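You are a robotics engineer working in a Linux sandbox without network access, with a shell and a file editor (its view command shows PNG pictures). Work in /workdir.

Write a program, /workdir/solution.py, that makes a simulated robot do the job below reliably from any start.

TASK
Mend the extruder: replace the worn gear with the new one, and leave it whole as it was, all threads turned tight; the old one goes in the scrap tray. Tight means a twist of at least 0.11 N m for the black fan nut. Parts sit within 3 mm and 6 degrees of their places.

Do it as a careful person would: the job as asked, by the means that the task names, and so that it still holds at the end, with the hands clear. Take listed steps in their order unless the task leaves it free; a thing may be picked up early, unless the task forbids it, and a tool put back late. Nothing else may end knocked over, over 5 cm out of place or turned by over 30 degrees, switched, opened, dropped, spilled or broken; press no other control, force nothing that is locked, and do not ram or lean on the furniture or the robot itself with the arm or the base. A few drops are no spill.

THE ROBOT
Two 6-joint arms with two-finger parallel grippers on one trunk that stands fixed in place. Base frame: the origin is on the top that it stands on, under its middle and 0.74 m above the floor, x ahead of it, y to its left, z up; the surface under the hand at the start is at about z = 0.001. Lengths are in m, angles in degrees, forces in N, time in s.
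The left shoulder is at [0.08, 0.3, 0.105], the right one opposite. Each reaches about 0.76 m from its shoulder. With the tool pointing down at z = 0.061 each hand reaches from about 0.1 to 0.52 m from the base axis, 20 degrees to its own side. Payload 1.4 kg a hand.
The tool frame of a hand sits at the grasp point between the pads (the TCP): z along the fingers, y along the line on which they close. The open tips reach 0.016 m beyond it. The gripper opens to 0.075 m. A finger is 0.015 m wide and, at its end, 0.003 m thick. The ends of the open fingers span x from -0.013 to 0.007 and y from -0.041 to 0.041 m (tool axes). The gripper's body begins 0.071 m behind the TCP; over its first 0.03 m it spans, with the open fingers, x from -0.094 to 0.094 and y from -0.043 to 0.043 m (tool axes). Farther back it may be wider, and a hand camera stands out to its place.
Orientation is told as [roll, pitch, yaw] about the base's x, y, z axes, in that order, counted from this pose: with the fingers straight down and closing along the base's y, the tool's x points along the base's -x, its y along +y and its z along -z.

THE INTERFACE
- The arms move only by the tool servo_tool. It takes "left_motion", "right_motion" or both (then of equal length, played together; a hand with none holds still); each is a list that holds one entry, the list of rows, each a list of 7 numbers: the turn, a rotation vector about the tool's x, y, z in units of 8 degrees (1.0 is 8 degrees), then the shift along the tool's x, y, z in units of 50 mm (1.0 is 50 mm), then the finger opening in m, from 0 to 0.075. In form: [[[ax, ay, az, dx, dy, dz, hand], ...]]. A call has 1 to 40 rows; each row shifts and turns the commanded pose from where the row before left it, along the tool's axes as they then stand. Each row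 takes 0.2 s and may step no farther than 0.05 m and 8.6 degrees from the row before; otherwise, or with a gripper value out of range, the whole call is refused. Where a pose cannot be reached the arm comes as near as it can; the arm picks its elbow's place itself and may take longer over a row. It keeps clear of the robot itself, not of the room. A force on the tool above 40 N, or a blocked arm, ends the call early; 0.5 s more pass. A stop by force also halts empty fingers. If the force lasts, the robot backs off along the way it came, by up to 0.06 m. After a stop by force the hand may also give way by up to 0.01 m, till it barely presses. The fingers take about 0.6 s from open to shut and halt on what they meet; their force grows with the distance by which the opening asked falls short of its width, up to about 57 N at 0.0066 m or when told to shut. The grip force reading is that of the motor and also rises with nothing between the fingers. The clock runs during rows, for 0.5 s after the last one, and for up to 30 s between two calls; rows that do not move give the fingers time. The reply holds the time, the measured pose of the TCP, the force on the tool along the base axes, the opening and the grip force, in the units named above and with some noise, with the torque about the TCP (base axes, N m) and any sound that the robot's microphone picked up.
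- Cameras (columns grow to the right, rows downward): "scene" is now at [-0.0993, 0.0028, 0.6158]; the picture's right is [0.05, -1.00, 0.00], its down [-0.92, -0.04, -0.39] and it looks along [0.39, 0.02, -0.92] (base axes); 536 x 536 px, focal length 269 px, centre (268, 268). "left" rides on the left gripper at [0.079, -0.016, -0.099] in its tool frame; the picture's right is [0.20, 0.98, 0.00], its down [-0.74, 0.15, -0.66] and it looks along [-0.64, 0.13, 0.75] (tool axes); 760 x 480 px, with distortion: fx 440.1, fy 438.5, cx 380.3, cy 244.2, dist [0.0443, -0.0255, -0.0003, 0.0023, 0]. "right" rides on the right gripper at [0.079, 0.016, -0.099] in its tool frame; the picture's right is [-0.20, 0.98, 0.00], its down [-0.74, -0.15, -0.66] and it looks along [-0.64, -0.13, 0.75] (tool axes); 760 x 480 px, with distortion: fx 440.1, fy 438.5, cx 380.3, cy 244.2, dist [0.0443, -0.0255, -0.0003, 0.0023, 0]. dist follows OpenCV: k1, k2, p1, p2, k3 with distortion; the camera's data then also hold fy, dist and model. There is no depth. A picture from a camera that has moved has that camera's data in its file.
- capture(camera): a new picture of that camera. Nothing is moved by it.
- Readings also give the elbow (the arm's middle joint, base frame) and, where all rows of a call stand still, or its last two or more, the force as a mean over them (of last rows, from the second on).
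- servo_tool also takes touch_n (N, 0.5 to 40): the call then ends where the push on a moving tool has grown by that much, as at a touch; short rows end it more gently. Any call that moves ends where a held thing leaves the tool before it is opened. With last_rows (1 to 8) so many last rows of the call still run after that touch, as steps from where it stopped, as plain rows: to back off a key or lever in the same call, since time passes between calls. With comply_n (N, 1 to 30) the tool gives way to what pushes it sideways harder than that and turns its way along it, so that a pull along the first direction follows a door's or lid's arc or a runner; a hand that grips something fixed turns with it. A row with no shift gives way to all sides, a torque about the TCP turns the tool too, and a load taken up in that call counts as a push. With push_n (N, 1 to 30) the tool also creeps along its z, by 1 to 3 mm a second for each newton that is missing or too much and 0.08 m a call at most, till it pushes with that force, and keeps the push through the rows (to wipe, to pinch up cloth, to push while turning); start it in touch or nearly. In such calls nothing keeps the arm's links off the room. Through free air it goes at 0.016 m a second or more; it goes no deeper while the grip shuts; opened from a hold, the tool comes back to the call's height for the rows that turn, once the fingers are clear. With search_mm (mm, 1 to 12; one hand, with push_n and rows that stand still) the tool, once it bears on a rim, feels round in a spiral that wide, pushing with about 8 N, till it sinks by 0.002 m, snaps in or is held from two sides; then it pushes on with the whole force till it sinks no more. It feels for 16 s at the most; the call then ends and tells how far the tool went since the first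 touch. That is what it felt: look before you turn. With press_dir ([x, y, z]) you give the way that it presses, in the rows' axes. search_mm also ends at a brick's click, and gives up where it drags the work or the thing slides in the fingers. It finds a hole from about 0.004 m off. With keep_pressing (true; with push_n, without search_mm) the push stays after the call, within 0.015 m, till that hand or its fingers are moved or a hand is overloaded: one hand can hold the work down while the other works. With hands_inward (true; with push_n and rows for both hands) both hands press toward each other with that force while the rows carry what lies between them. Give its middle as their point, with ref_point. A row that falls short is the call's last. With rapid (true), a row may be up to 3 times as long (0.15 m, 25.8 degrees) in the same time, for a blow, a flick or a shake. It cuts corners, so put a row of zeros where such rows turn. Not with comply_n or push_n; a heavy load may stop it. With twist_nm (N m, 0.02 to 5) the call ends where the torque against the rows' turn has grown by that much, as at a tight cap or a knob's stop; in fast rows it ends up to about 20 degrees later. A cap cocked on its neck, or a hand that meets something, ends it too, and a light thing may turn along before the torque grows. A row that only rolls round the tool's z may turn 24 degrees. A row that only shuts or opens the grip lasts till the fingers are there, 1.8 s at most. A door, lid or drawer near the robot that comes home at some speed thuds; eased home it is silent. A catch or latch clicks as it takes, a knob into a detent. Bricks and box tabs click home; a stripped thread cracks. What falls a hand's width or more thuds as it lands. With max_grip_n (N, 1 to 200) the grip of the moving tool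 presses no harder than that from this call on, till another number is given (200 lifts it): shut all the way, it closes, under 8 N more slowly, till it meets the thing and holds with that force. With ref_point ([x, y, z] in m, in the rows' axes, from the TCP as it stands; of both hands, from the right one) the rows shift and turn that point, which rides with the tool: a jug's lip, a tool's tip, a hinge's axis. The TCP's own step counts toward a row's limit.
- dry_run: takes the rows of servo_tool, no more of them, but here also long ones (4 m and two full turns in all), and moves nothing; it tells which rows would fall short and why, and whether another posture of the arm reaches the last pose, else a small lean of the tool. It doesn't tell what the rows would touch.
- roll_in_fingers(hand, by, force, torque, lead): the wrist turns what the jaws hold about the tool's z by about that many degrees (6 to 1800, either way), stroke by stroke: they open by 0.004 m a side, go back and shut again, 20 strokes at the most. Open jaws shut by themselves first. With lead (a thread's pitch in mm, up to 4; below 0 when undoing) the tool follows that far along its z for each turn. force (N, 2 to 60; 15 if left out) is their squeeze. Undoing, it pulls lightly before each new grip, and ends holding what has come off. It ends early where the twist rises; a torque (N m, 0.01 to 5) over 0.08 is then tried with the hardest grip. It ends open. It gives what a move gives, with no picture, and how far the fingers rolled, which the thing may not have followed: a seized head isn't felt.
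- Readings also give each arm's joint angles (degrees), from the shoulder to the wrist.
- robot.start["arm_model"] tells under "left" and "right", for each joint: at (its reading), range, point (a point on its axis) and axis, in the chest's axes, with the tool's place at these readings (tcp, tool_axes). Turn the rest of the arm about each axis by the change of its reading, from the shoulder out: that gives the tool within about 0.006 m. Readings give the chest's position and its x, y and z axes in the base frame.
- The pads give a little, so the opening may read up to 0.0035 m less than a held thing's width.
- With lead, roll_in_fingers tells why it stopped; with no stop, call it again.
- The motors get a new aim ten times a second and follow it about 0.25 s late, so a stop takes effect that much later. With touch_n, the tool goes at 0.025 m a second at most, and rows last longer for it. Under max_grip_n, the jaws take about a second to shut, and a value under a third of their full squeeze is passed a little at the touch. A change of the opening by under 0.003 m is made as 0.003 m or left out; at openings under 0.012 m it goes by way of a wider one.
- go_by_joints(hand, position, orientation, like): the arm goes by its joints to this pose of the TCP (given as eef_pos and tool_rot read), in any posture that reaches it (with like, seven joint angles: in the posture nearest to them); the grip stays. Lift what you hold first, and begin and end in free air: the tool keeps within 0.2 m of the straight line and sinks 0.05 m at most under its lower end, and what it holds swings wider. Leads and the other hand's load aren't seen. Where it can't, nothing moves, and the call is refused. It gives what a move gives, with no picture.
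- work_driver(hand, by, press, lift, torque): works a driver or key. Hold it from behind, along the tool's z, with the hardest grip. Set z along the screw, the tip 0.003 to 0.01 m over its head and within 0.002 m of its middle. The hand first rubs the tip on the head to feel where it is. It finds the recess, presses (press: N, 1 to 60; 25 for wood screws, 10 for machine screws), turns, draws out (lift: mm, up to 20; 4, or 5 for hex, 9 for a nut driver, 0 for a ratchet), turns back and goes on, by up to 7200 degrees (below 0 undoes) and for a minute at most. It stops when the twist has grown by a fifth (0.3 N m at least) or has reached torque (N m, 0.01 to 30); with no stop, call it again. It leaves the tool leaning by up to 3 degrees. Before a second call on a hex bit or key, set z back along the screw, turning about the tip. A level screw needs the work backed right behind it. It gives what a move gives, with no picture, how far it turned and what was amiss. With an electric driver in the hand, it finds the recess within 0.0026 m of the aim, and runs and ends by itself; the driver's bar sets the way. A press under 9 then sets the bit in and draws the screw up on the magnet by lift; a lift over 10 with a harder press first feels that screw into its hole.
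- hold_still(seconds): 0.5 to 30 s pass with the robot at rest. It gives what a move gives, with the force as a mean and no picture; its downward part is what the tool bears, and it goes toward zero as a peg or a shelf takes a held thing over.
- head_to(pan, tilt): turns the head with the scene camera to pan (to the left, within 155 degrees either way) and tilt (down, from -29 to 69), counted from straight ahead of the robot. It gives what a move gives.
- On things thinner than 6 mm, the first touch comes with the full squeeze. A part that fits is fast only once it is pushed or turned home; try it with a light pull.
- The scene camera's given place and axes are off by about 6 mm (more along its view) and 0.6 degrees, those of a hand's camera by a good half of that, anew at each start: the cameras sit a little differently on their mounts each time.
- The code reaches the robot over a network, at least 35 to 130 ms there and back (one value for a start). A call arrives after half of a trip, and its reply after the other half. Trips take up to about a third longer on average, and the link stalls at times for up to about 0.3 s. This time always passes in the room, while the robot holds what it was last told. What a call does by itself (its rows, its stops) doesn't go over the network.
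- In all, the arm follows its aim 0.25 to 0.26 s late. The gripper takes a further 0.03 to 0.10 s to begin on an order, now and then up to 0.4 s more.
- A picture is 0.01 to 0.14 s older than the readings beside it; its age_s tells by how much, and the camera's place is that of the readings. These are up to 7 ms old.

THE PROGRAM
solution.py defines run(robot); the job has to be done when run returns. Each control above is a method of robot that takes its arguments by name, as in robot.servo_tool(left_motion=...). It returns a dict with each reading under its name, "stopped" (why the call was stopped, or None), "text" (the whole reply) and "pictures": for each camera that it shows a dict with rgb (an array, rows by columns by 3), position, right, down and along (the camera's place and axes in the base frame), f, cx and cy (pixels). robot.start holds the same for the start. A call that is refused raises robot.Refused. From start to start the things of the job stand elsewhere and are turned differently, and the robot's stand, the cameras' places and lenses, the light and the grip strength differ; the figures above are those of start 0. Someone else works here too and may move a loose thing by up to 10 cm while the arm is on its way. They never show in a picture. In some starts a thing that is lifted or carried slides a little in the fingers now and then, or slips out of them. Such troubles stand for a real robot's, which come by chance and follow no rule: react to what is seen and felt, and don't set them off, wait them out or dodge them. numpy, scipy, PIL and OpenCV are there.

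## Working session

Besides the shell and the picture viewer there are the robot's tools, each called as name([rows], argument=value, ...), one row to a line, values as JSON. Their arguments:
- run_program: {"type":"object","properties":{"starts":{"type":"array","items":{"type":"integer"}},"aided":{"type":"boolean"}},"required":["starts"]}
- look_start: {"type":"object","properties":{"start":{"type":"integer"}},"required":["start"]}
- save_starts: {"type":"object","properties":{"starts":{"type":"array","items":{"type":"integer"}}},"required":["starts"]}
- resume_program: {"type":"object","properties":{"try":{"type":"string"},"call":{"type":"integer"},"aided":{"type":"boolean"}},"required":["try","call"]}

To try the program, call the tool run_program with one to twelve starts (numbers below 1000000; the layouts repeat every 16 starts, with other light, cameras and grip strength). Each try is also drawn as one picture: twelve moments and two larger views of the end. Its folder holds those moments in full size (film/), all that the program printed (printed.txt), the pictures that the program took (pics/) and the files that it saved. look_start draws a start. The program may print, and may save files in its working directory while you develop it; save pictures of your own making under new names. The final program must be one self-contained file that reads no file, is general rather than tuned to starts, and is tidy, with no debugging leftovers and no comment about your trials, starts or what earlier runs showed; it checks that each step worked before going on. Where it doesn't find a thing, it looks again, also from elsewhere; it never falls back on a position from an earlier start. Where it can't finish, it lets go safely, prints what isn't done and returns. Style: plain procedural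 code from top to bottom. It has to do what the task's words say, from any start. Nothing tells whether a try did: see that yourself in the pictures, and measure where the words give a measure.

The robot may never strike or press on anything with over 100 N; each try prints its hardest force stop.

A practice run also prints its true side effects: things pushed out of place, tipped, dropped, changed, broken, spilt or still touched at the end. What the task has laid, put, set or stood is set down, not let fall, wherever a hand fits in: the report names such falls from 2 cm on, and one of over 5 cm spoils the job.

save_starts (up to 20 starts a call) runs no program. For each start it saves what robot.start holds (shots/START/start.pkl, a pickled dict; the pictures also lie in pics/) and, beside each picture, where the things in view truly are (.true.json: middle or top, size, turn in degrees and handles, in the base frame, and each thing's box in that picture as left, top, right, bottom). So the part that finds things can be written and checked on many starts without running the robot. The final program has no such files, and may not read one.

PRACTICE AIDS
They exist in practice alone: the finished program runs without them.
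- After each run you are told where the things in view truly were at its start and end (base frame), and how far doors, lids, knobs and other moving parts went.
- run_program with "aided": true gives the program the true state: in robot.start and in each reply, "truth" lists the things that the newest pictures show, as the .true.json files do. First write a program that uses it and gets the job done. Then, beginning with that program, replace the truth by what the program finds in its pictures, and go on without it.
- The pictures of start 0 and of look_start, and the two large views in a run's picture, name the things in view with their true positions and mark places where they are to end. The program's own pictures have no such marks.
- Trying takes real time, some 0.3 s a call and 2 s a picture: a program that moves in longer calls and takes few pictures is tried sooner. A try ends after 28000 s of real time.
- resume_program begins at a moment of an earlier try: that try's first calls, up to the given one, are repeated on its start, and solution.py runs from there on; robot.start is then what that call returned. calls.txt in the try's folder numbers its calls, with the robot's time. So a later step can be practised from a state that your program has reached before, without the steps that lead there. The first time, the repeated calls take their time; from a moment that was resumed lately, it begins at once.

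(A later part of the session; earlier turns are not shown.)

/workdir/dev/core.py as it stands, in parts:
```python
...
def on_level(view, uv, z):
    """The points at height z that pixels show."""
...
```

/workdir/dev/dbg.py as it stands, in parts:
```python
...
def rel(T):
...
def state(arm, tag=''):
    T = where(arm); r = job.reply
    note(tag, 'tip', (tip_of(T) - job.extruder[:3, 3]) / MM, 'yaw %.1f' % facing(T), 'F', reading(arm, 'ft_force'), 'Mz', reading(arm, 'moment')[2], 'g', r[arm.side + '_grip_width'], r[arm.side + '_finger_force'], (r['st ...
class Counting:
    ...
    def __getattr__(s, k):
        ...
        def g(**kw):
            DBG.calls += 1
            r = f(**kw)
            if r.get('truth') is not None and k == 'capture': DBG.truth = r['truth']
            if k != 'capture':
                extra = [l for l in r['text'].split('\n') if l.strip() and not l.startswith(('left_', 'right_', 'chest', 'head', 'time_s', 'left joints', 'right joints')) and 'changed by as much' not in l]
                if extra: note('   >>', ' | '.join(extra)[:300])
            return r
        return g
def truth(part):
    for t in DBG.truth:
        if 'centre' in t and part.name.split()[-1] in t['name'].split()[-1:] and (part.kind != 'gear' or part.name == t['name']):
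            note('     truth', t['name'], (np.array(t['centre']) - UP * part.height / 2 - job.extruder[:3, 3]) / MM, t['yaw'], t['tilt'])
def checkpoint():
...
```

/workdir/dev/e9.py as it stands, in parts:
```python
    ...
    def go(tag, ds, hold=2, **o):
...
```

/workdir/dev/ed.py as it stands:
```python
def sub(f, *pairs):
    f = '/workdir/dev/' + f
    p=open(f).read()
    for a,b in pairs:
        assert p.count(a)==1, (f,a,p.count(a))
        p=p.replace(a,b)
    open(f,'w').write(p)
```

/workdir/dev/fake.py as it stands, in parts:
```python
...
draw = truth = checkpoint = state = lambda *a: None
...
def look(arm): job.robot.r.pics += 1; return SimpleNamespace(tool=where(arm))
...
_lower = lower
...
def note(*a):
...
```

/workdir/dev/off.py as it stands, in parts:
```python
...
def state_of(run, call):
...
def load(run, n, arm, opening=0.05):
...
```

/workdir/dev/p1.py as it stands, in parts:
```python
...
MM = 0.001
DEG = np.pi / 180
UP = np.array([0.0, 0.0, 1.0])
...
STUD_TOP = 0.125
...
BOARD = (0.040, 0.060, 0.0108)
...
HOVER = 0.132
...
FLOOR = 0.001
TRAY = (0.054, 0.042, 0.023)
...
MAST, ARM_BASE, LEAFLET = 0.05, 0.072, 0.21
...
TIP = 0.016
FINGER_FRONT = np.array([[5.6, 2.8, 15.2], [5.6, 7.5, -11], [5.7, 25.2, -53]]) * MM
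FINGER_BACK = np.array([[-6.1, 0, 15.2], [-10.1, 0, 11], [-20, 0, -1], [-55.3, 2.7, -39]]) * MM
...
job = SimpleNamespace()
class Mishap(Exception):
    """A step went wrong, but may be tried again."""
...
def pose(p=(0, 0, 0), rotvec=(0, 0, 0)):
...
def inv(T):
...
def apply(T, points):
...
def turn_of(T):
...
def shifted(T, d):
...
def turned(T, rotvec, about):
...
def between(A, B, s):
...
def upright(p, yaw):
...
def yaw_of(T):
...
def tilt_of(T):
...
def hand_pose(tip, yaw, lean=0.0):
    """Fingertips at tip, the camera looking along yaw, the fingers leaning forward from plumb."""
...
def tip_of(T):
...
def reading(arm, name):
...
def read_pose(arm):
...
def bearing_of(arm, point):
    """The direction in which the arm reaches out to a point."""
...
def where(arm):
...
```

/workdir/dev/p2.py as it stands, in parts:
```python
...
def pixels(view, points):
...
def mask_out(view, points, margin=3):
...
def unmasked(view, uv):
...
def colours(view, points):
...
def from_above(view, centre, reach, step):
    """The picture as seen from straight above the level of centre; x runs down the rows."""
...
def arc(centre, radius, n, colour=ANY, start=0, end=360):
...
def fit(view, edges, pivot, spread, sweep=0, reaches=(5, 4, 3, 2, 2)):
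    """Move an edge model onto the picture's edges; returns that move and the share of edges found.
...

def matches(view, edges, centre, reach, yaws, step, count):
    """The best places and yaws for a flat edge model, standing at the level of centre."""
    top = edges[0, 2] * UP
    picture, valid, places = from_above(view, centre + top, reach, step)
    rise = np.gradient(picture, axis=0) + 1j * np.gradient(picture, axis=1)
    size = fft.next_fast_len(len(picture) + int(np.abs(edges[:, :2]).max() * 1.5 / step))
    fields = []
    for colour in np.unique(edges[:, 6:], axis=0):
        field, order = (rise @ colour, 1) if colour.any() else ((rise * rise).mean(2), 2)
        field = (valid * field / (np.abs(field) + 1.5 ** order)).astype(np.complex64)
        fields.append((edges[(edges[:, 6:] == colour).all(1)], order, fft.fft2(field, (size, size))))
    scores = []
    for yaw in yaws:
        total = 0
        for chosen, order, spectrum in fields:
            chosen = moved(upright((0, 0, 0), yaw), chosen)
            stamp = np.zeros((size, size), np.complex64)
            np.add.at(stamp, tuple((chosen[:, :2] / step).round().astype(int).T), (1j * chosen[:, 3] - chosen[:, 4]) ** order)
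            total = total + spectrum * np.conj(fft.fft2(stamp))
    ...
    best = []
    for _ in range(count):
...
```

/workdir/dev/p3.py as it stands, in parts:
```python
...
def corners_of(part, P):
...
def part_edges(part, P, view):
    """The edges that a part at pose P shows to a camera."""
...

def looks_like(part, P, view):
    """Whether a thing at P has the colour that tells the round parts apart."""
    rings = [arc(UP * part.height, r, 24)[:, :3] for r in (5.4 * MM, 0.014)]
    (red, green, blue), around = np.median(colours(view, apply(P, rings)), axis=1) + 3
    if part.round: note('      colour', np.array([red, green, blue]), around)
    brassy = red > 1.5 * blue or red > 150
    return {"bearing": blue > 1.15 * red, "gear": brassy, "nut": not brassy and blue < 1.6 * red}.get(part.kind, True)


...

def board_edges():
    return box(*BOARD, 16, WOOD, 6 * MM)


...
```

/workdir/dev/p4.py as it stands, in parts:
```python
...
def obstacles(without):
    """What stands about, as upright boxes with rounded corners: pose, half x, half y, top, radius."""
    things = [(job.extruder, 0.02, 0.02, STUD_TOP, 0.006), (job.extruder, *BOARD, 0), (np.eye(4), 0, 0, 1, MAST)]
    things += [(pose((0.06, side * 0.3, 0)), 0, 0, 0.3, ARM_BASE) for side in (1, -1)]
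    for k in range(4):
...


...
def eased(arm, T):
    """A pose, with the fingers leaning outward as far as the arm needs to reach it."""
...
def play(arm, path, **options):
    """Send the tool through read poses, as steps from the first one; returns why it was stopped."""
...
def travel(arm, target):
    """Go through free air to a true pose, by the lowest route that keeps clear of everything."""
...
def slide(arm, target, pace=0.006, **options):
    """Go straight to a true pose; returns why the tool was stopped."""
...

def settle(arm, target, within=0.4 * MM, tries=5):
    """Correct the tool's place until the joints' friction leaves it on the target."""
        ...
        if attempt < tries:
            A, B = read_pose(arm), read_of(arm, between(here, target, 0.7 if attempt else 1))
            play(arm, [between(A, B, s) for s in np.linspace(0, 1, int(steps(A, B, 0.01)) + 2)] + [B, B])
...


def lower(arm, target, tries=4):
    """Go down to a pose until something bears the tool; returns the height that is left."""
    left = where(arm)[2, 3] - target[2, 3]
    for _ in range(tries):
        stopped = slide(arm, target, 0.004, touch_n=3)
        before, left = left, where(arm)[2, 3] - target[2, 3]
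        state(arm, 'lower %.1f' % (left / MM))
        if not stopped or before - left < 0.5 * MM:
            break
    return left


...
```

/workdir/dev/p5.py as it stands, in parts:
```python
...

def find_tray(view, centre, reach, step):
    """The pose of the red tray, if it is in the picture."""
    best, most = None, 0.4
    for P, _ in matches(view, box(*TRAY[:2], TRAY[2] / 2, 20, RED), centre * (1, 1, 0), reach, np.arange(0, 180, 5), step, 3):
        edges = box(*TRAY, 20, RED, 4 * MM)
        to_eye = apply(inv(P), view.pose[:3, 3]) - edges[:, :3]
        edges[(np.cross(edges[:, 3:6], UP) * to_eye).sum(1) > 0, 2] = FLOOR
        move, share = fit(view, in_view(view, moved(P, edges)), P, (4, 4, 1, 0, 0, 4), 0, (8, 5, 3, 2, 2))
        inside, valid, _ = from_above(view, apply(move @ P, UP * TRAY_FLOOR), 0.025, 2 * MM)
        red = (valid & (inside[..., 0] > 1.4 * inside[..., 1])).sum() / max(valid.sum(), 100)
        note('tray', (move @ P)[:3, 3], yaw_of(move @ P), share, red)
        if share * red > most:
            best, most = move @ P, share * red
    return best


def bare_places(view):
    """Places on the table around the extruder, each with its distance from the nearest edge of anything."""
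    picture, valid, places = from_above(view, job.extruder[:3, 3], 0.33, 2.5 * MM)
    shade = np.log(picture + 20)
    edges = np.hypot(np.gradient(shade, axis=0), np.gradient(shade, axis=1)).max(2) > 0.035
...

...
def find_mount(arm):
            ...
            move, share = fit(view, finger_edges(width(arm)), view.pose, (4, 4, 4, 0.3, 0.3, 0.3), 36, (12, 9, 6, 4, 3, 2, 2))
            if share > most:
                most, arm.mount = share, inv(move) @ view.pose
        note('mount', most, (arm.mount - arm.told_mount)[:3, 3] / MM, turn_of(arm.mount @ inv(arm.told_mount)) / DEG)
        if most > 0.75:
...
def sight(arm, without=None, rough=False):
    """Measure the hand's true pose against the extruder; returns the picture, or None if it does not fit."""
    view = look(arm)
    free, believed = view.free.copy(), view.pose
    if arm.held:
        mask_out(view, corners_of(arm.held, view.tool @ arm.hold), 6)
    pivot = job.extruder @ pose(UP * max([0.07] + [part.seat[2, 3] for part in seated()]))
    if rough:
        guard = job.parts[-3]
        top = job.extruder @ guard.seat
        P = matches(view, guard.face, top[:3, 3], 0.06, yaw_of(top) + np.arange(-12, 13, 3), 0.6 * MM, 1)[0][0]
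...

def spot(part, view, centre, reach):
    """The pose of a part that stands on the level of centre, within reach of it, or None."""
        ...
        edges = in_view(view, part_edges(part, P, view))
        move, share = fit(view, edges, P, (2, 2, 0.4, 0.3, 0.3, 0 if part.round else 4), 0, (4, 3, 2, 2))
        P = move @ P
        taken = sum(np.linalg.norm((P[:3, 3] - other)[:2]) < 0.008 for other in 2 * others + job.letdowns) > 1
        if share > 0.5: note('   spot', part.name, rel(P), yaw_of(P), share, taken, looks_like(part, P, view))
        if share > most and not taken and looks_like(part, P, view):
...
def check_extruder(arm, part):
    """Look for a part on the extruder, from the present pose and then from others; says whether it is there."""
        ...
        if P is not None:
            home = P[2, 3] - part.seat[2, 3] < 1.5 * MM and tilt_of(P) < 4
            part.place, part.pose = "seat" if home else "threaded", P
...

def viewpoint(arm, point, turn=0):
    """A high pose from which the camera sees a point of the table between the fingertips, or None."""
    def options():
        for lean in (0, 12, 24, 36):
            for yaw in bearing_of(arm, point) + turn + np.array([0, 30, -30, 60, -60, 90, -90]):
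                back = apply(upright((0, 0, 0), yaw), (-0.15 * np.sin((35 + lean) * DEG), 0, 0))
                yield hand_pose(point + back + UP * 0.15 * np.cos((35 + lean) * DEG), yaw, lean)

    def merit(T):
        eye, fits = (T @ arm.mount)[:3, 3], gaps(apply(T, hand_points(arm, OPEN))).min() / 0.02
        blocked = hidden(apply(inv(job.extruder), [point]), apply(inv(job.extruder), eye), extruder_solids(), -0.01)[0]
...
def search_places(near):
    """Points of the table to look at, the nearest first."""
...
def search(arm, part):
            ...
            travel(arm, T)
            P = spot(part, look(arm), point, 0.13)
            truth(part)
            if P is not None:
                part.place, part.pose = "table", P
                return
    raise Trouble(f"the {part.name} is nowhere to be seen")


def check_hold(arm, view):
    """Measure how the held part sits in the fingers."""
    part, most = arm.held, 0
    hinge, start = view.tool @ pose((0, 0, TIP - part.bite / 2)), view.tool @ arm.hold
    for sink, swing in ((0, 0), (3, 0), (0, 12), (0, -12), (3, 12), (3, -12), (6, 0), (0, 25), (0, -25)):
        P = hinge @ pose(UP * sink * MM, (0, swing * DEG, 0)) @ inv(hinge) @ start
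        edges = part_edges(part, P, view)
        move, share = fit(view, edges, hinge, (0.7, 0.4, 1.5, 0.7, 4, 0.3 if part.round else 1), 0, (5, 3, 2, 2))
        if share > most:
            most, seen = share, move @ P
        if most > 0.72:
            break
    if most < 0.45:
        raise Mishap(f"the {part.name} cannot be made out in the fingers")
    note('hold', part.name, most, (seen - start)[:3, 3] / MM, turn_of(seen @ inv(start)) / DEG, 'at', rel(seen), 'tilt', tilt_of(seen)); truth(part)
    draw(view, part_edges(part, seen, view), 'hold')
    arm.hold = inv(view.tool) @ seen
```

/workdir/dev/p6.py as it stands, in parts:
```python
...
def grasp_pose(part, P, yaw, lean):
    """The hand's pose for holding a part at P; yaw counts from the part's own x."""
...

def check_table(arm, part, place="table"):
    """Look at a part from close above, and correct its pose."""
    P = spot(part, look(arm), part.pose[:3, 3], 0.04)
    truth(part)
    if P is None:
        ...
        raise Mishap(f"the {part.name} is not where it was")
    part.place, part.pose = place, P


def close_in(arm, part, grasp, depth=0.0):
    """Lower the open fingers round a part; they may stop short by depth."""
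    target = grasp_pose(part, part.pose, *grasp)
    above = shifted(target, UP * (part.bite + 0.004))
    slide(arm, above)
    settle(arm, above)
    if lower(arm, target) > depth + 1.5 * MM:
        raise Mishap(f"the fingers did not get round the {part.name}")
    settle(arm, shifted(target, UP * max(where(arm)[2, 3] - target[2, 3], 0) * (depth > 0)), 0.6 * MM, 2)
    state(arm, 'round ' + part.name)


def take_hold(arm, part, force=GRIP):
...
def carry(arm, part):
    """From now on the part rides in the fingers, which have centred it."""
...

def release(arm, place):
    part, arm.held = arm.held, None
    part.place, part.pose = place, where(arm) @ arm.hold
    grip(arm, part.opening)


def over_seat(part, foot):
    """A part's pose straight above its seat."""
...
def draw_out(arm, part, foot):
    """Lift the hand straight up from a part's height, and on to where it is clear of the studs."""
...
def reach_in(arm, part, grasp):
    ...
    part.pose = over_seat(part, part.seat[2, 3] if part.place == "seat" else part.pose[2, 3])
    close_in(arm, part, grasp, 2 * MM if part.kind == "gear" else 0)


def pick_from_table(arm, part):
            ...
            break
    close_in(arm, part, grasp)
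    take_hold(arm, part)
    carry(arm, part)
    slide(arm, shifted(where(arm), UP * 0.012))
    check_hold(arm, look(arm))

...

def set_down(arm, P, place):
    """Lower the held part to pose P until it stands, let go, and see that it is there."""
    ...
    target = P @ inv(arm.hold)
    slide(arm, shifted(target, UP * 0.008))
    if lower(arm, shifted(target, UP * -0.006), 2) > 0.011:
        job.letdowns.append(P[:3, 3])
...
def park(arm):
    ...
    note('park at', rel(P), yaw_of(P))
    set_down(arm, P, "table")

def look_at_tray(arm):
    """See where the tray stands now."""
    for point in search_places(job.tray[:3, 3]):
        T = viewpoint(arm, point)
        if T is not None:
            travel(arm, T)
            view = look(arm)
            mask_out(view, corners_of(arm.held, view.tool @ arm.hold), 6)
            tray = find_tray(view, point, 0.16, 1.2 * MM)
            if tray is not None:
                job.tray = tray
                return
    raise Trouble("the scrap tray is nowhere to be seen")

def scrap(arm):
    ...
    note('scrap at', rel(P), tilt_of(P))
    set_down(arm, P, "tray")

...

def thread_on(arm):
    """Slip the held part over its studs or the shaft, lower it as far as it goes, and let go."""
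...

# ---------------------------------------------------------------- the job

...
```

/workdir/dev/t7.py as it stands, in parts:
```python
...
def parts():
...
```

```bash
cd /workdir
cd dev && python3 - <<'E'
from ed import sub
# ---- p2: ray helper
sub('p2.py', ('''def matches(view, edges, centre, reach, yaws, step, count):''',
'''def along_sight(view, P, point, expected, doubt):
    """Slide P along the line of sight through its point, nearer to where that point is expected.

    A picture tells a thing's direction well and its distance badly. doubt is how far, in mm, the
    expected place may be off level and in height, and how far the measured distance may be off.
    """
    seen = apply(P, point)
    ray = (seen - view.pose[:3, 3]) / np.linalg.norm(seen - view.pose[:3, 3])
    weights = 1 / np.array([doubt[0], doubt[0], doubt[1]]) ** 2
    return shifted(P, ray * (weights * ray @ (expected - seen)) / (weights * ray @ ray + 1 / doubt[2] ** 2))


def matches(view, edges, centre, reach, yaws, step, count):'''))
# ---- p5: tray by area
p=open('p5.py').read()
a=p.index('def find_tray('); b=p.index('def bare_places(')
p=p[:a]+'''def find_tray(view, centre, reach, step):
    """The pose of the tray: a patch of its size that is much redder than what lies around it."""
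    picture, valid, places = from_above(view, centre * (1, 1, 0) + UP * TRAY[2] / 2, reach, step)
    valid = valid.astype(np.float32)
    red = valid * np.clip(2 * np.log((picture[..., 0] + 5) / (picture[..., 1] + 5)) - 0.4, 0, 1)
    span = np.arange(-int(0.09 / step), int(0.09 / step) + 1) * step
    grid = np.stack(np.meshgrid(span, span, [0.0], indexing="ij"), -1)[:, :, 0]
    best, most = None, 0.55
    for yaw in range(0, 180, 4):
        outside = (np.abs(apply(upright((0, 0, 0), -yaw), grid)[..., :2]) - TRAY[:2]).max(2)
        inside, around = np.clip(-outside / 0.01, 0, 1), np.clip(1 - np.abs(outside - 0.01) / 0.01, 0, 1)
        means = [cv2.filter2D(red, -1, mask) / np.maximum(cv2.filter2D(valid, -1, mask), 0.5 * mask.sum()) for mask in (inside, around)]
        score = means[0] - means[1]
        if score.max() > most:
            best, most = upright(places.reshape(-1, 3)[score.argmax()] * (1, 1, 0), yaw), score.max()
    if best is not None: note('tray', best[:3, 3] / MM, yaw_of(best), most)
    return best


'''+p[b:]
open('p5.py','w').write(p)
E
cat t8.py; cat > t9.py <<'E'
from off import *
import time
for run,st,call in (('010_start7',320,334),('010_start7',320,342),('010_start4',377,398)):
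    arm=state_of(run,st); v=load(run,call,arm,0.016)
    w=job.parts[1]; mask_out(v, corners_of(w, v.tool@inv(grasp_pose(w,np.eye(4),0,6))),6)
    t=time.time(); find_tray(v, job.tray[:3,3], 0.16, 2*MM); print(time.time()-t)
E
python3 t9.py; python3 t8.py 2>&1 | cut -c1-150 | grep -v board
```

```text
from off import *
from lay import layout
ims=[]
job.reply={'time_s':0}
import io, contextlib
for s in range(16):
    st=pickle.load(open(f'/workdir/shots/{s}/start.pkl','rb')); d=layout(s)
    v=prepare(st['pictures']['scene']); t=time.time()
    buf=io.StringIO()
    with contextlib.redirect_stdout(buf):
        job.extruder=find_extruder(v)
        if job.extruder is not None:
            job.parts=make_parts(); job.tray=find_tray(v,job.extruder[:3,3],.36,2*MM)
    if job.extruder is None: print(s,'no extruder',buf.getvalue()); continue
    E=np.array(d['fan guard']['centre']); T=d['scrap tray']
    print(s,'E err',(job.extruder[:2,3]-E[:2])/MM,'yaw %.1f'%yaw_of(job.extruder),'tray',None if job.tray is None else ((job.tray[:2,3]-T['top'][:2])/MM, round(wrapped(yaw_of(job.tray)-T['yaw'],180),1)),'%.1fs'%(time.time()-t))
    if len(sys.argv)>1: print(buf.getvalue())
    b=bare_places(v); pic=from_above(v,job.extruder[:3,3],.33,2.5*MM)[0].astype(np.uint8).copy()
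    for x,y,z,r in b:
        if r>.037: cv2.circle(pic,(int((y-job.extruder[1,3]+.33)/.0025),int((x-job.extruder[0,3]+.33)/.0025)),0,(0,255,0),-1)
    ims.append(cv2.resize(pic[::-1,::-1],None,fx=1.5,fy=1.5))
sheet(ims,4)
[0 602] tray [207.47 -84.03   0.  ] 92.0 0.837
0.3641786575317383
[0 602] tray [ 213.47 -122.03    0.  ] 164.0 0.792
0.3601365089416504
[0 684] tray [ 349.59 -238.26    0.  ] 88.0 0.876
0.35713791847229004
0 E err [-1.09 -3.12] yaw -0.2 tray (array([ 6.91, -1.12]), np.float64(5.0)) 1.0s
1 E err [4.03 0.86] yaw 0.2 tray (array([ 9.03, -0.14]), np.float64(0.0)) 0.9s
2 E err [ 6.29 16.91] yaw -0.1 tray (array([9.29, 8.91]), np.float64(0.0)) 1.0s
3 E err [-7.53 -8.3 ] yaw -0.0 tray (array([-2.53, -8.3 ]), np.float64(0.0)) 0.9s
4 E err [ 1.95 -3.58] yaw -0.1 tray (array([ 7.95, -9.58]), np.float64(2.0)) 0.9s
5 E err [1.46 2.47] yaw -0.2 tray (array([6.46, 1.47]), np.float64(1.0)) 0.9s
6 E err [-4.93  2.98] yaw 0.2 tray (array([-1.93,  2.98]), np.float64(-2.0)) 0.9s
7 E err [-1.01 -5.16] yaw 0.4 tray (array([ 0.99, -7.16]), np.float64(0.0)) 0.9s
8 E err [15.73  0.92] yaw 0.5 tray (array([20.73, -6.08]), np.float64(0.0)) 0.9s
9 E err [-3.09  5.97] yaw -0.3 tray (array([0.91, 2.97]), np.float64(-1.0)) 0.9s
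10 E err [7.53 8.13] yaw 0.1 tray (array([11.53,  6.13]), np.float64(-2.0)) 0.9s
11 E err [0.4  9.02] yaw 0.3 tray (array([4.4 , 8.02]), np.float64(2.0)) 0.9s
12 E err [-5.17  4.05] yaw 0.2 tray (array([0.83, 5.05]), np.float64(0.0)) 0.9s
13 E err [-10.49  -7.91] yaw -0.3 tray (array([ -9.49, -17.91]), np.float64(87.0)) 0.9s
14 E err [-0.86 -5.14] yaw 0.2 tray (array([ 5.14, -6.14]), np.float64(1.0)) 0.9s
15 E err [-3.23  8.12] yaw 0.5 tray (array([ 1.77, 10.12]), np.float64(-2.0)) 0.9s
```

```bash
cd /workdir/dev && python3 - <<'E'
from ed import sub
sub('p5.py', ('''    valid = valid.astype(np.float32)
    red = valid * np.clip(2 * np.log((picture[..., 0] + 5) / (picture[..., 1] + 5)) - 0.4, 0, 1)
''','''    red = valid * np.clip(4 * np.log((picture[..., 0] + 5) / (picture[..., 1] + 5)) - 1.8, -1, 1)
'''),
('''        inside, around = np.clip(-outside / 0.01, 0, 1), np.clip(1 - np.abs(outside - 0.01) / 0.01, 0, 1)
        means = [cv2.filter2D(red, -1, mask) / np.maximum(cv2.filter2D(valid, -1, mask), 0.5 * mask.sum()) for mask in (inside, around)]
        score = means[0] - means[1]
''','''        inside = np.clip(0.5 - outside / 0.016, 0, 1)
        score = cv2.filter2D(red, -1, inside / inside.sum())
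'''),('best, most = None, 0.55\n    for yaw in range(0, 180, 4)','best, most = None, 0.35\n    for yaw in range(0, 180, 4)'))
E
python3 t9.py; python3 t8.py v 2>&1 | cut -c1-150 | grep -v board | grep -v '^$' | paste - - | sed 's/np.float64//; s/array//' | cut -c1-170
```

```text
[0 602] tray [211.47 -90.03   0.  ] 88.0 0.46
0.11964607238769531
[0 602] tray [213.47 -88.03   0.  ] 88.0 0.572
0.11772012710571289
[0 684] tray [ 349.59 -238.26    0.  ] 88.0 0.583
0.11714839935302734
0 E err [-1.09 -3.12] yaw -0.2 tray (([ 6.91, -1.12]), (5.0)) 0.4s	[0 0] tray [351.91  82.88   0.  ] 120.0 0.757
1 E err [4.03 0.86] yaw 0.2 tray (([ 9.03, -0.14]), (0.0)) 0.3s	[0 0] tray [ 215.03 -101.14    0.  ] 116.0 0.507
2 E err [ 6.29 16.91] yaw -0.1 tray (([9.29, 8.91]), (0.0)) 0.3s	[0 0] tray [ 279.29 -103.09    0.  ] 112.0 0.946
3 E err [-7.53 -8.3 ] yaw -0.0 tray (([-2.53, -8.3 ]), (0.0)) 0.3s	[0 0] tray [ 279.47 -182.3     0.  ] 96.0 0.897
4 E err [ 1.95 -3.58] yaw -0.1 tray (([ 7.95, -9.58]), (2.0)) 0.3s	[0 0] tray [ 356.95 -243.58    0.  ] 92.0 0.963
5 E err [1.46 2.47] yaw -0.2 tray (([6.46, 1.47]), (1.0)) 0.3s	[0 0] tray [ 324.46 -101.53    0.  ] 56.0 0.966
6 E err [-4.93  2.98] yaw 0.2 tray (([-1.93,  2.98]), (-2.0)) 0.3s	[0 0] tray [220.07 -61.02   0.  ] 52.0 0.842
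7 E err [-1.01 -5.16] yaw 0.4 tray (([ 0.99, -7.16]), (0.0)) 0.3s	[0 0] tray [211.99 -85.16   0.  ] 84.0 0.769
8 E err [15.73  0.92] yaw 0.5 tray (([20.73, -6.08]), (0.0)) 0.3s	[0 0] tray [ 256.73 -117.08    0.  ] 172.0 0.879
9 E err [-3.09  5.97] yaw -0.3 tray (([0.91, 2.97]), (-1.0)) 0.3s	[0 0] tray [ 293.91 -230.03    0.  ] 120.0 0.945
10 E err [7.53 8.13] yaw 0.1 tray (([13.53,  6.13]), (-2.0)) 0.3s	[0 0] tray [272.53 -83.87   0.  ] 80.0 0.409
11 E err [0.4  9.02] yaw 0.3 tray (([4.4 , 8.02]), (2.0)) 0.3s	[0 0] tray [ 359.4  -114.98    0.  ] 16.0 0.939
12 E err [-5.17  4.05] yaw 0.2 tray (([0.83, 5.05]), (0.0)) 0.3s	[0 0] tray [145.83 -91.95   0.  ] 56.0 0.638
13 E err [-10.49  -7.91] yaw -0.3 tray (([-11.49, -13.91]), (-81.0)) 0.3s	[0 0] tray [384.51   6.09   0.  ] 0.0 0.728
14 E err [-0.86 -5.14] yaw 0.2 tray (([ 5.14, -6.14]), (1.0)) 0.3s	[0 0] tray [296.14 -87.14   0.  ] 136.0 0.877
15 E err [-3.23  8.12] yaw 0.5 tray (([ 1.77, 10.12]), (-2.0)) 0.3s	[0 0] tray [311.77 -37.88   0.  ] 68.0 0.884
```

```bash
cd /workdir/dev && python3 - <<'E'
from ed import sub
sub('p4.py',
('''def settle(arm, target, within=0.4 * MM, tries=5):''','''def settle(arm, target, within=0.6 * MM, tries=3):'''),
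('''between(here, target, 0.7 if attempt else 1))''','''between(here, target, 0.6 if attempt and miss < 2 * MM else 1))'''),
('''def lower(arm, target, tries=4):
    """Go down to a pose until something bears the tool; returns the height that is left."""
    left = where(arm)[2, 3] - target[2, 3]
    for _ in range(tries):
        stopped = slide(arm, target, 0.004, touch_n=3)
        before, left = left, where(arm)[2, 3] - target[2, 3]
        state(arm, 'lower %.1f' % (left / MM))
        if not stopped or before - left < 0.5 * MM:
            break
    return left
''','''def lower(arm, target):
    """Go down to a pose until something bears the tool, twice at one height; returns the height that is left."""
    left = np.inf
    for _ in range(8):
        stopped = slide(arm, target, 0.004, touch_n=4.5)
        before, left = left, where(arm)[2, 3] - target[2, 3]
        state(arm, 'lower %.1f' % (left / MM))
        if not stopped or left < MM or before - left < 0.6 * MM:
            break
    return left
'''),
('''    things = [(job.extruder, 0.02, 0.02, STUD_TOP, 0.006), (job.extruder, *BOARD, 0), (np.eye(4), 0, 0, 1, MAST)]
''','''    things = [(job.extruder, 0.02, 0.02, STUD_TOP, 0.006), (np.eye(4), 0, 0, 1, MAST)]
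    if without is None or without.place != "table" or not over_board(without.pose):
        things.append((job.extruder, *BOARD, 0))
'''))
sub('p3.py',
('''def board_edges():''','''def over_board(P):
    return (np.abs((inv(job.extruder) @ P)[:2, 3]) < BOARD[:2]).all()


def board_edges():'''),
('''    rings = [arc(UP * part.height, r, 24)[:, :3] for r in (5.4 * MM, 0.014)]
    (red, green, blue), around = np.median(colours(view, apply(P, rings)), axis=1) + 3
    if part.round: note('      colour', np.array([red, green, blue]), around)
''','''    red, green, blue = ring_colour(view, P @ pose(UP * part.height), 5.4 * MM)
'''),
('''def looks_like(part, P, view):''','''def ring_colour(view, P, radius):
    ring = apply(P, arc((0, 0, 0), radius, 24)[:, :3])
    shown = colours(view, ring[None])[0][unmasked(view, pixels(view, ring))]
    return np.median(shown, axis=0) + 3 if len(shown) else np.ones(3)


def looks_like(part, P, view):'''))
sub('p5.py',
('''        move, share = fit(view, edges, P, (2, 2, 0.4, 0.3, 0.3, 0 if part.round else 4), 0, (4, 3, 2, 2))
        P = move @ P
''','''        move, share = fit(view, edges, P, (2, 2, 3, 0.3, 0.3, 0 if part.round else 4), 0, (4, 3, 2, 2))
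        P = on_level(part, move @ P, view, centre[2])
'''),
("rel(P), yaw_of(P), share, taken, looks_like(part, P, view))","rel(P), yaw_of(P), share, taken, looks_like(part, P, view), ring_colour(view, P @ pose(UP * part.height), 5.4 * MM))"),
('''def spot(part, view, centre, reach):''','''def on_level(part, P, view, level):
    """Where a part that is seen at P truly is if it stands on that level."""
    return along_sight(view, P, UP * part.height, UP * (level + part.height), (1e6, 1e-3, 1))


def spot(part, view, centre, reach):'''),
('''        if share > most:
            best, most = move @ P, share
        elif''','''        if share > most:
            best, most = along_sight(view, move @ P, UP * part.height, apply(P, UP * part.height), (0.5, 1e6, 1.5)), share
        elif'''),
('''home = P[2, 3] - part.seat[2, 3] < 1.5 * MM and tilt_of(P) < 4''','''home = P[2, 3] - part.seat[2, 3] < 2.2 * MM and tilt_of(P) < 4.5'''),
('''def viewpoint(arm, point, turn=0):
    """A high pose from which the camera sees a point of the table between the fingertips, or None."""
    def options():
        for lean in (0, 12, 24, 36):
            for yaw in bearing_of(arm, point) + turn + np.array([0, 30, -30, 60, -60, 90, -90]):
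                back = apply(upright((0, 0, 0), yaw), (-0.15 * np.sin((35 + lean) * DEG), 0, 0))
                yield hand_pose(point + back + UP * 0.15 * np.cos((35 + lean) * DEG), yaw, lean)
''','''def viewpoint(arm, point, turn=0):
    """A high pose from which the camera sees a point of the table clear of the fingers, or None."""
    aim = (-0.022, 0, 0.168) if arm.held else (-0.07, 0, 0.15)

    def options():
        for lean in (0, 12, 24, 36, 48):
            for yaw in bearing_of(arm, point) + turn + np.array([0, 30, -30, 60, -60, 90, -90]):
                T = hand_pose(point, yaw, lean)
                yield shifted(T, point - apply(T, aim))
'''),
('''            P = spot(part, look(arm), point, 0.13)
            truth(part)
            if P is not None:
                part.place, part.pose = "table", P
                return
''','''            view = look(arm)
            P = spot(part, view, point, 0.13)
            truth(part)
            if P is not None:
                raised = on_level(part, P, view, BOARD[2])
                part.place, part.pose = "table", raised if over_board(raised) else P
                return
'''))
p=open('p5.py').read()
a=p.index('def check_hold(')
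p=p[:a]+'''def check_hold(arm, view):
    """Measure how the held part sits in the fingers, where it can only have slid or swung."""
    part, most = arm.held, 0
    hinge, start = view.tool @ pose((0, 0, TIP - part.bite / 2)), view.tool @ arm.hold
    for sink, swing in ((0, 0), (3, 0), (0, 12), (0, -12), (3, 12), (3, -12), (6, 0), (0, 25), (0, -25), (-3, 0)):
        P = hinge @ pose(UP * sink * MM, (0, swing * DEG, 0)) @ inv(hinge) @ start
        move, share = fit(view, part_edges(part, P, view), hinge, (1.5, 0.5, 2, 0.1, 4, 0.1 if part.round else 1), 0, (5, 3, 2, 2))
        if share > most:
            most, seen = share, move @ P
        if most > 0.72:
            break
    if most < 0.45:
        raise Mishap(f"the {part.name} cannot be made out in the fingers")
    swing = turn_of(inv(hinge) @ seen @ inv(start) @ hinge)[1]
    note('   swing', swing / DEG)
    if abs(swing) < (4 if part.round else 2) * DEG:
        seen = turned(seen, -swing * hinge[:3, 1], apply(seen, UP * part.height))
        seen = fit(view, part_edges(part, seen, view), hinge, (1.5, 0.5, 2, 0, 0, 0), 0, (2, 2))[0] @ seen
    top, expected = UP * part.height, apply(start, UP * part.height)
    kept = along_sight(view, seen, top, expected, (0.7, 0.4, 3))
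    slid = np.linalg.norm(apply(kept, top) - expected) > 1.3 * MM
    note('   by size', (apply(seen, top) - expected) / MM, 'slid' if slid else '')
    seen = along_sight(view, seen, top, expected, (0.7, 3, 2)) if slid else kept
    note('hold', part.name, most, (seen - start)[:3, 3] / MM, turn_of(seen @ inv(start)) / DEG, 'at', rel(seen), 'tilt', tilt_of(seen)); truth(part)
    draw(view, part_edges(part, seen, view), 'hold')
    arm.hold = inv(view.tool) @ seen
'''
open('p5.py','w').write(p)

sub('p6.py',
('''def check_table(arm, part, place="table"):
    """Look at a part from close above, and correct its pose."""
    P = spot(part, look(arm), part.pose[:3, 3], 0.04)
''','''def check_table(arm, part):
    """Look at a part from close above, correct its pose, and see whether it stands in the tray."""
    view = look(arm)
    P = spot(part, view, part.pose[:3, 3], 0.04)
'''),
('''    part.place, part.pose = place, P


def close_in(arm, part, grasp, depth=0.0):
    """Lower the open fingers round a part; they may stop short by depth."""
    target = grasp_pose(part, part.pose, *grasp)
    above = shifted(target, UP * (part.bite + 0.004))
    slide(arm, above)
    settle(arm, above)
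    if lower(arm, target) > depth + 1.5 * MM:
        raise Mishap(f"the fingers did not get round the {part.name}")
    settle(arm, shifted(target, UP * max(where(arm)[2, 3] - target[2, 3], 0) * (depth > 0)), 0.6 * MM, 2)
    state(arm, 'round ' + part.name)
''','''    red, green, _ = ring_colour(view, P, 1.4 * part.half + 0.006)
    part.place, part.pose = "tray" if red > 1.6 * green else "table", P


def close_in(arm, part, grasp, deeper=0.0):
    """Lower the open fingers round a part, or deeper than its grasp; returns the height that is left."""
    target = grasp_pose(part, part.pose, *grasp)
    above = shifted(target, UP * (part.bite + 0.005))
    slide(arm, above)
    settle(arm, above, 0.8 * MM, 2)
    return lower(arm, shifted(target, UP * -deeper))
'''),
('''    close_in(arm, part, grasp, 2 * MM if part.kind == "gear" else 0)
''','''    left = close_in(arm, part, grasp)
    if left > 0.7 * part.bite:
        raise Mishap(f"the fingers did not get round the {part.name}")
    settle(arm, shifted(grasp_pose(part, part.pose, *grasp), UP * max(left, 0) * (part.kind == "gear")), tries=2)
    state(arm, 'round ' + part.name)
'''),
('''    close_in(arm, part, grasp)
    take_hold(arm, part)
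    carry(arm, part)
    slide(arm, shifted(where(arm), UP * 0.012))
''','''    close_in(arm, part, grasp, part.height - part.bite + 0.009)
    level = apply(where(arm), np.r_[FINGER_FRONT, FINGER_BACK] + UP * 0.5 * MM)[:, 2].min()
    note('level', level / MM, 'believed', part.pose[2, 3] / MM)
    if level > part.pose[2, 3] + 0.009:
        raise Mishap(f"the fingers did not get round the {part.name}")
    part.pose[2, 3] = level
    check_table(arm, part)
    target = grasp_pose(part, part.pose, *grasp)
    slide(arm, target)
    settle(arm, target, 0.8 * MM, 2)
    state(arm, 'round ' + part.name)
    take_hold(arm, part)
    carry(arm, part)
    slide(arm, shifted(where(arm), UP * 0.012))
'''),
('''def set_down(arm, P, place):''','''def set_down(arm, P):'''),
('''    slide(arm, shifted(target, UP * 0.008))
    if lower(arm, shifted(target, UP * -0.006), 2) > 0.011:''','''    slide(arm, shifted(target, UP * 0.01))
    if lower(arm, shifted(target, UP * -0.012)) > 0.02:'''),
('''    release(arm, place)
    part.pose = upright([*part.pose[:2, 3], np.clip(part.pose[2, 3], P[2, 3] - MM, P[2, 3] + MM)], yaw_of(part.pose))
    slide(arm, shifted(where(arm), UP * 0.035))
    check_table(arm, part, place)
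''','''    release(arm, "table")
    part.pose = upright([*part.pose[:2, 3], corners_of(part, part.pose)[:, 2].min()], yaw_of(part.pose))
    slide(arm, shifted(where(arm), UP * 0.035))
    check_table(arm, part)
'''),
('''set_down(arm, P, "table")''','''set_down(arm, P)'''),('''set_down(arm, P, "tray")''','''set_down(arm, P)'''),
('''    for point in search_places(job.tray[:3, 3]):
        T = viewpoint(arm, point)
        if T is not None:
            travel(arm, T)
            view = look(arm)
            mask_out(view, corners_of(arm.held, view.tool @ arm.hold), 6)
            tray = find_tray(view, point, 0.16, 1.2 * MM)
            if tray is not None:
                job.tray = tray
                return
''','''    points = search_places(job.tray[:3, 3])
    for _ in range(30):
        point = points.pop(0) if points else job.tray[:3, 3]
        T = viewpoint(arm, point)
        if T is not None:
            travel(arm, T)
            view = look(arm)
            mask_out(view, corners_of(arm.held, view.tool @ arm.hold), 6)
            tray = find_tray(view, point, 0.2, 2 * MM)
            if tray is not None:
                job.tray = tray
                if np.linalg.norm(tray[:3, 3] - point) < 0.03:
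                    return
                points.insert(0, tray[:3, 3])
'''))
p=open('p6.py').read()
a=p.index('def thread_on('); b=p.index('# ---------------------------------------------------------------- the job')
p=p[:a]+'''def foot_of(arm):
    return (where(arm) @ arm.hold)[2, 3]


def feel_round(arm, until):
    """Rub the held part round in growing circles under a light push, till its foot sinks below a height."""
    centre = read_pose(arm)
    down = (-where(arm)[2, :3]).tolist()
    for radius in np.array([1, 1.7, 2.4, 3.1]) * MM:
        ring = arc((0, 0, 0), radius, 10)[:, :3]
        play(arm, [centre] + [shifted(centre, d) for d in (*ring, ring[0])] + [centre], push_n=4, press_dir=down)
        state(arm, 'circle foot %.1f' % (foot_of(arm) / MM))
        if foot_of(arm) < until:
            play(arm, [centre, shifted(centre, (read_pose(arm) - centre)[:3, 3] * (1, 1, 0))])
            return True
    return False


def feel_builtin(arm, until):
    play(arm, [np.eye(4)] * 3, push_n=5, search_mm=6, press_dir=(-where(arm)[2, :3]).tolist())
    state(arm, 'searched foot %.1f' % (foot_of(arm) / MM))
    return foot_of(arm) < until


def measure_hold(arm):
    view = sight(arm)
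    if view is None:
        raise Mishap("the extruder cannot be made out")
    check_hold(arm, view)


def thread_on(arm):
    """Slip the held part over its studs or the shaft, lower it as far as it goes, and let go."""
    part = arm.held
    caught = part.mouth - 0.004

    def at(foot):
        return over_seat(part, foot) @ inv(arm.hold)

    travel(arm, eased(arm, at(HOVER)))
    measure_hold(arm)
    if part.clear < HOVER:
        settle(arm, eased(arm, at(HOVER)), MM)
        slide(arm, at(part.clear), 0.008)
        slide(arm, at(part.mouth + 0.006))
        measure_hold(arm)
    for feel in (feel_round, feel_builtin, feel_round):
        settle(arm, at(part.mouth + 0.003), 0.5 * MM)
        state(arm, 'at mouth')
        lower(arm, at(part.mouth - 0.007))
        if foot_of(arm) < caught or feel(arm, caught):
            break
        slide(arm, at(part.mouth + 0.006))
        measure_hold(arm)
    else:
        raise Mishap(f"the {part.name} does not slip on")
    if part.kind != "nut":
        for _ in range(2):
            lower(arm, shifted(where(arm), UP * (part.seat[2, 3] - 0.003 - foot_of(arm))))
            if foot_of(arm) < part.seat[2, 3] + 0.004 or feel_round(arm, part.seat[2, 3] + 0.004):
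                break
    note('let go at', foot_of(arm) / MM)
    release(arm, "threaded")
    draw_out(arm, part, part.pose[2, 3])
    if not check_extruder(arm, part):
        raise Mishap(f"the {part.name} is not on the extruder")


'''+p[b:]
open('p6.py','w').write(p)
# debug: truth relative to the true extruder
p=open('dbg.py').read()
p=p.replace("(np.array(t['centre']) - UP * part.height / 2 - job.extruder[:3, 3]) / MM","(np.array(t['centre']) - UP * part.height / 2 - true_extruder()) / MM")
p=p.replace("def truth(part):","def true_extruder():\n    x, y = job.extruder[:2, 3]\n    return np.array([round((x - .005) / .05) * .05 + .005, round((y - .0175) / .05) * .05 + .0175, 0])\ndef truth(part):")
p=p.replace("if extra: note('   >>', ' | '.join(extra)[:300])","extra = [l for l in extra if 'the force on the tool changed' not in l]\n                if extra: note('   >>', ' | '.join(extra)[:300])")
p=p.replace("(r['stopped'] or '')[:90]","(r['stopped'] or '').replace('the force on the tool changed by as much as was asked', 'touch').split('; the c')[0][:90]")
open('dbg.py','w').write(p)
E
cat > e10.py <<'E'
_pick = pick_from_extruder
def pick_from_extruder(arm, part):
    _pick(arm, part)
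    if part.kind != 'bearing' or getattr(job, 'tested', 0): return
    job.tested = 1
    at = lambda foot, d=(0, 0): shifted(over_seat(part, foot) @ inv(arm.hold), np.r_[d, 0] * MM)
    slide(arm, at(part.clear), 0.008)
    for k, d in enumerate([(0, 0), (1.5, 0), (0, 1.5), (-1.5, -1.5), (-1.5, 1.5), (0, -3), (3, 0)]):
        slide(arm, at(part.mouth + 0.006)); measure_hold(arm)
        settle(arm, at(part.mouth + 0.003, d), 0.5 * MM)
        lower(arm, at(part.mouth - 0.007, d))
        note('EXP', k, d, 'touch', rel(where(arm) @ arm.hold))
        if foot_of(arm) > part.mouth - 0.004:
            f = (feel_builtin, feel_round)[k % 2]; t = job.reply['time_s']
            ok = f(arm, part.mouth - 0.004)
            note('EXP', k, f.__name__, ok, job.reply['time_s'] - t, rel(where(arm) @ arm.hold), reading(arm, 'ft_force'))
        slide(arm, shifted(where(arm), UP * (part.mouth + 0.004 - foot_of(arm))), 0.005)
    draw_out(arm, part, foot_of(arm))
    check_hold(arm, look(arm))
E
cat fake.py | head -70
```

```text
# kinematic stand-in: checks the planner and the program's flow on all layouts, with true places instead of vision
import sys, json, pickle, os, time
for _k in range(1, 7): exec(compile(open(f'/workdir/dev/p{_k}.py').read(), f'p{_k}.py', 'exec'))
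exec(open('/workdir/dev/dbg.py').read())
from lay import layout
draw = truth = checkpoint = state = lambda *a: None
class Fake:
    class Refused(Exception): pass
    def __init__(s, n):
        s.start = pickle.load(open(f'/workdir/shots/{n}/start.pkl', 'rb')); s.r = dict(s.start); s.t = 0; s.calls = 0; s.pics = 0
        job.robot = s; job.reply = s.start
        s.arms = {k: make_arm(k) for k in ('left', 'right')}; s.T = {k: read_pose(a) for k, a in s.arms.items()}
        s.minslack = 99; s.ming = 9; s.turn = 0
    def rep(s):
        s.calls += 1; r = dict(s.r, stopped=None, text='', time_s=s.t)
        for k, T in s.T.items():
            r[k + '_eef_pos'] = T[:3, 3]; r[k + '_tool_rot'] = Rotation.from_matrix((T @ pose(rotvec=(0, -np.pi, 0)))[:3, :3]).as_euler('xyz', degrees=True)
        return r
    def servo_tool(s, left_motion=None, right_motion=None, rapid=False, **o):
        k = 'left' if left_motion else 'right'; rows = (left_motion or right_motion)[0]
        for r in rows:
            r = np.array(r); lim = 3 if rapid else 1
            if np.linalg.norm(r[:3]) * 8 > 8.6 * lim or np.linalg.norm(r[3:6]) > lim or not 0 <= r[6] <= .075: raise s.Refused(f'row {r}')
            s.T[k] = s.T[k] @ pose(r[3:6] * .05, r[:3] * 8 * DEG)
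            sl = slack(s.arms[k], s.T[k])
            if sl < 0 and s.calls != getattr(s,'lc',0): s.lc = s.calls; import traceback; note('LIMIT', sl, tip_of(s.T[k]), facing(s.T[k]), joints(s.arms[k], s.T[k]) / DEG, [f.name for f in traceback.extract_stack()[4:-3]])
            s.minslack = min(s.minslack, sl)
        w = rows[-1][6]
        if w == 0: w = 2 * CUR[0].half - MM
        s.r[k + '_grip_width'] = w; s.t += .2 * len(rows) + .65 + (.6 if 'max_grip_n' in o else 0)
        return s.rep()
    def hold_still(s, seconds): s.t += seconds; return s.rep()
CUR = [None]
_bring = bring
def bring(arm, part, goal):
    CUR[0] = part; t = job.robot.r.t; _bring(arm, part, goal); LOG.append(f'{part.name}>{goal} {job.robot.r.t - t:.0f}')
def survey():
    v = prepare(job.robot.start['pictures']['scene']); E = D['fan guard']['centre']
    job.extruder = find_extruder(v); off = np.r_[E[:2], 0] - job.extruder[:3, 3]; job.bare = bare_places(v); job.bare[:, :3] += off
    job.extruder = pose((E[0], E[1], 0)); job.parts = make_parts(); T = D['scrap tray']; job.tray = upright((*T['top'][:2], 0), T['yaw'])
def find_mount(arm):
    arm.mount = pose((.079, 0, -.099))
    for turn, lean in ((0.4, 25),): travel(arm, overlook(arm, 0.165, -turn * bearing_of(arm, job.extruder[:3, 3]), lean))
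def look(arm): job.robot.r.pics += 1; return SimpleNamespace(tool=where(arm))
def sight(arm, without=None, rough=False):
    if len(arm.sightings) < 5: arm.sightings.append(0)
    return look(arm)
def mask_out(*a): pass
def find_tray(*a): return job.tray
def check_hold(arm, view): pass
def spot(part, view, centre, reach):
    if part.name == 'new gear' and part.place == 'lost':
        return pose(G) if np.abs(G - centre).max() < .1 else None
    return part.pose
def spot_threaded(part, view):
    P = job.extruder @ part.seat
    return shifted(P, UP * .004) if part.kind == 'nut' and part.pose[2, 3] > .115 else P
def unscrew(arm, part):
    end, lean = part.grasp; reach_in(arm, part, (end - STROKE, lean)); take_hold(arm, part); stroke(arm, part, end - STROKE, end); swing_back(arm, part, end - STROKE, 1); take_hold(arm, part); stroke(arm, part, end - STROKE, end)
    part.pose = part.pose @ upright((0, 0, 0), 0)
def screw_on(arm, part):
    reach_in(arm, part, part.grasp); part.tight = True; part.place = 'seat'; slide(arm, shifted(where(arm), UP * .018))
_lower = lower
def lower(arm, target, tries=4):
    if arm.held:
        z = (target @ arm.hold)[2, 3]; floor = arm.held.seat[2, 3] if np.linalg.norm(rel(target @ arm.hold)[:2]) < 30 else FLOOR
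        target = shifted(target, UP * max(0, floor - z))
    return _lower(arm, target, tries)
_note = note
def note(*a):
```

```bash
cd /workdir/dev && python3 - <<'E'
from ed import sub
sub('p6.py', ('''    part.place, part.pose = "tray" if red > 1.6 * green else "table", P
''','''    inside = (np.abs((inv(job.tray) @ P)[:2, 3]) < TRAY[:2]).all()
    part.place, part.pose = "tray" if inside and red > 1.4 * green else "table", P
'''))
sub('fake.py', ('''def lower(arm, target, tries=4):
''','''def ring_colour(*a): return np.array([200, 50, 50])
def lower(arm, target):
    if not arm.held and tip_of(target)[2] < 0: target = shifted(target, UP * (FLOOR + .0015 - tip_of(target)[2]))
'''),('_lower(arm, target, tries)','_lower(arm, target)'))
E
time python3 fake.py "range(16)" 2>&1 | cut -c1-250 | tail -40
```

```text
Traceback (most recent call last):
  File "/workdir/dev/fake.py", line 81, in <module>
    f = Fake(n); t = time.time(); run(f)
                                  ~~~^^^
  File "p6.py", line 459, in run
    bring(arm, *to_do[0])
    ~~~~~^^^^^^^^^^^^^^^^
  File "/workdir/dev/fake.py", line 36, in bring
    CUR[0] = part; t = job.robot.r.t; _bring(arm, part, goal); LOG.append(f'{part.name}>{goal} {job.robot.r.t - t:.0f}')
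                                      ~~~~~~^^^^^^^^^^^^^^^^^
  File "p6.py", line 408, in bring
    search(arm, part)
    ~~~~~~^^^^^^^^^^^
  File "p5.py", line 236, in search
    raised = on_level(part, P, view, BOARD[2])
  File "p5.py", line 141, in on_level
    return along_sight(view, P, UP * part.height, UP * (level + part.height), (1e6, 1e-3, 1))
  File "p2.py", line 197, in along_sight
    ray = (seen - view.pose[:3, 3]) / np.linalg.norm(seen - view.pose[:3, 3])
                  ^^^^^^^^^
AttributeError: 'types.SimpleNamespace' object has no attribute 'pose'
real	0m2.039s
user	0m2.131s
sys	0m0.081s
```

```bash
cd /workdir/dev && sed -i 's/return SimpleNamespace(tool=where(arm))/return SimpleNamespace(tool=where(arm), pose=where(arm) @ arm.mount)/' fake.py && time python3 fake.py "range(16)" 2>&1 | cut -c1-200 | tail -40
```

```text
   right
   sim 500s cpu 12s calls 235 pics 86 slack 2.9
   [(-55, 0), (-55, 0), (-50, 0), (0, 6), (0, 6), (0, 6), (0, 6), (108, 6), (108, 6), ('tray', 0)]
   [(30, -120), (-140, 0), (90, -100), (-180, 40), (-70, 110), (-170, -50), (-10, -100)]
The extruder is mended.
10
   left
   sim 466s cpu 11s calls 234 pics 85 slack 3.0
   [(-55, 0), (-55, 0), (-50, 0), (0, 6), (0, 6), (0, 6), (0, 6), (17, 6), (-3, 0), ('tray', 0)]
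   [(40, 120), (0, 130), (90, 90), (-170, -60), (50, 180), (-60, 110), (-90, -30)]
The extruder is mended.
11
   left
   sim 468s cpu 13s calls 234 pics 85 slack 2.9
   [(-55, 0), (-55, 0), (-50, 0), (0, 6), (0, 6), (0, 6), (0, 6), (17, 6), (-3, 0), ('tray', 18)]
   [(40, 120), (0, 130), (90, 90), (-160, -30), (50, 180), (-70, -110), (-100, -60)]
The extruder is mended.
12
   left
   sim 473s cpu 12s calls 234 pics 85 slack 3.1
   [(-55, 6), (-55, 6), (-50, 0), (0, 6), (0, 6), (0, 6), (0, 6), (11, 12), (11, 6), ('tray', 0)]
   [(10, 130), (-140, 0), (-50, 120), (70, 110), (40, 180), (-160, 60), (-90, 30)]
The extruder is mended.
13
   left
   sim 471s cpu 13s calls 235 pics 86 slack 2.9
   [(-55, 0), (-55, 0), (-50, 0), (0, 6), (0, 6), (0, 6), (0, 6), (17, 6), (-3, 0), ('tray', 0)]
   [(40, 120), (-140, -50), (-20, 130), (90, 90), (50, 180), (-70, -100), (-140, -10)]
The extruder is mended.
14
   left
   sim 534s cpu 14s calls 248 pics 98 slack 2.4
   [(-55, 0), (-55, 0), (-50, 0), (0, 6), (0, 6), (0, 6), (0, 6), (17, 6), (-3, 0), ('tray', 0)]
   [(40, 120), (-140, -50), (-20, 130), (90, 90), (50, 180), (-160, 10), (-90, -30)]
The extruder is mended.
15
   left
   sim 492s cpu 12s calls 238 pics 88 slack 4.0
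   [(-55, 0), (-55, 0), (-50, 0), (0, 0), (0, 0), (0, 0), (0, 0), (23, 6), (23, 0), ('tray', 0)]
   [(50, 120), (-90, -90), (-10, 130), (50, 180), (-160, -100), (-160, -20), (80, 100)]
real	3m52.873s
user	3m51.822s
sys	0m0.410s
```

```bash
cd /workdir && python3 dev/mk.py dev e10
```

```text
1624 lines
```

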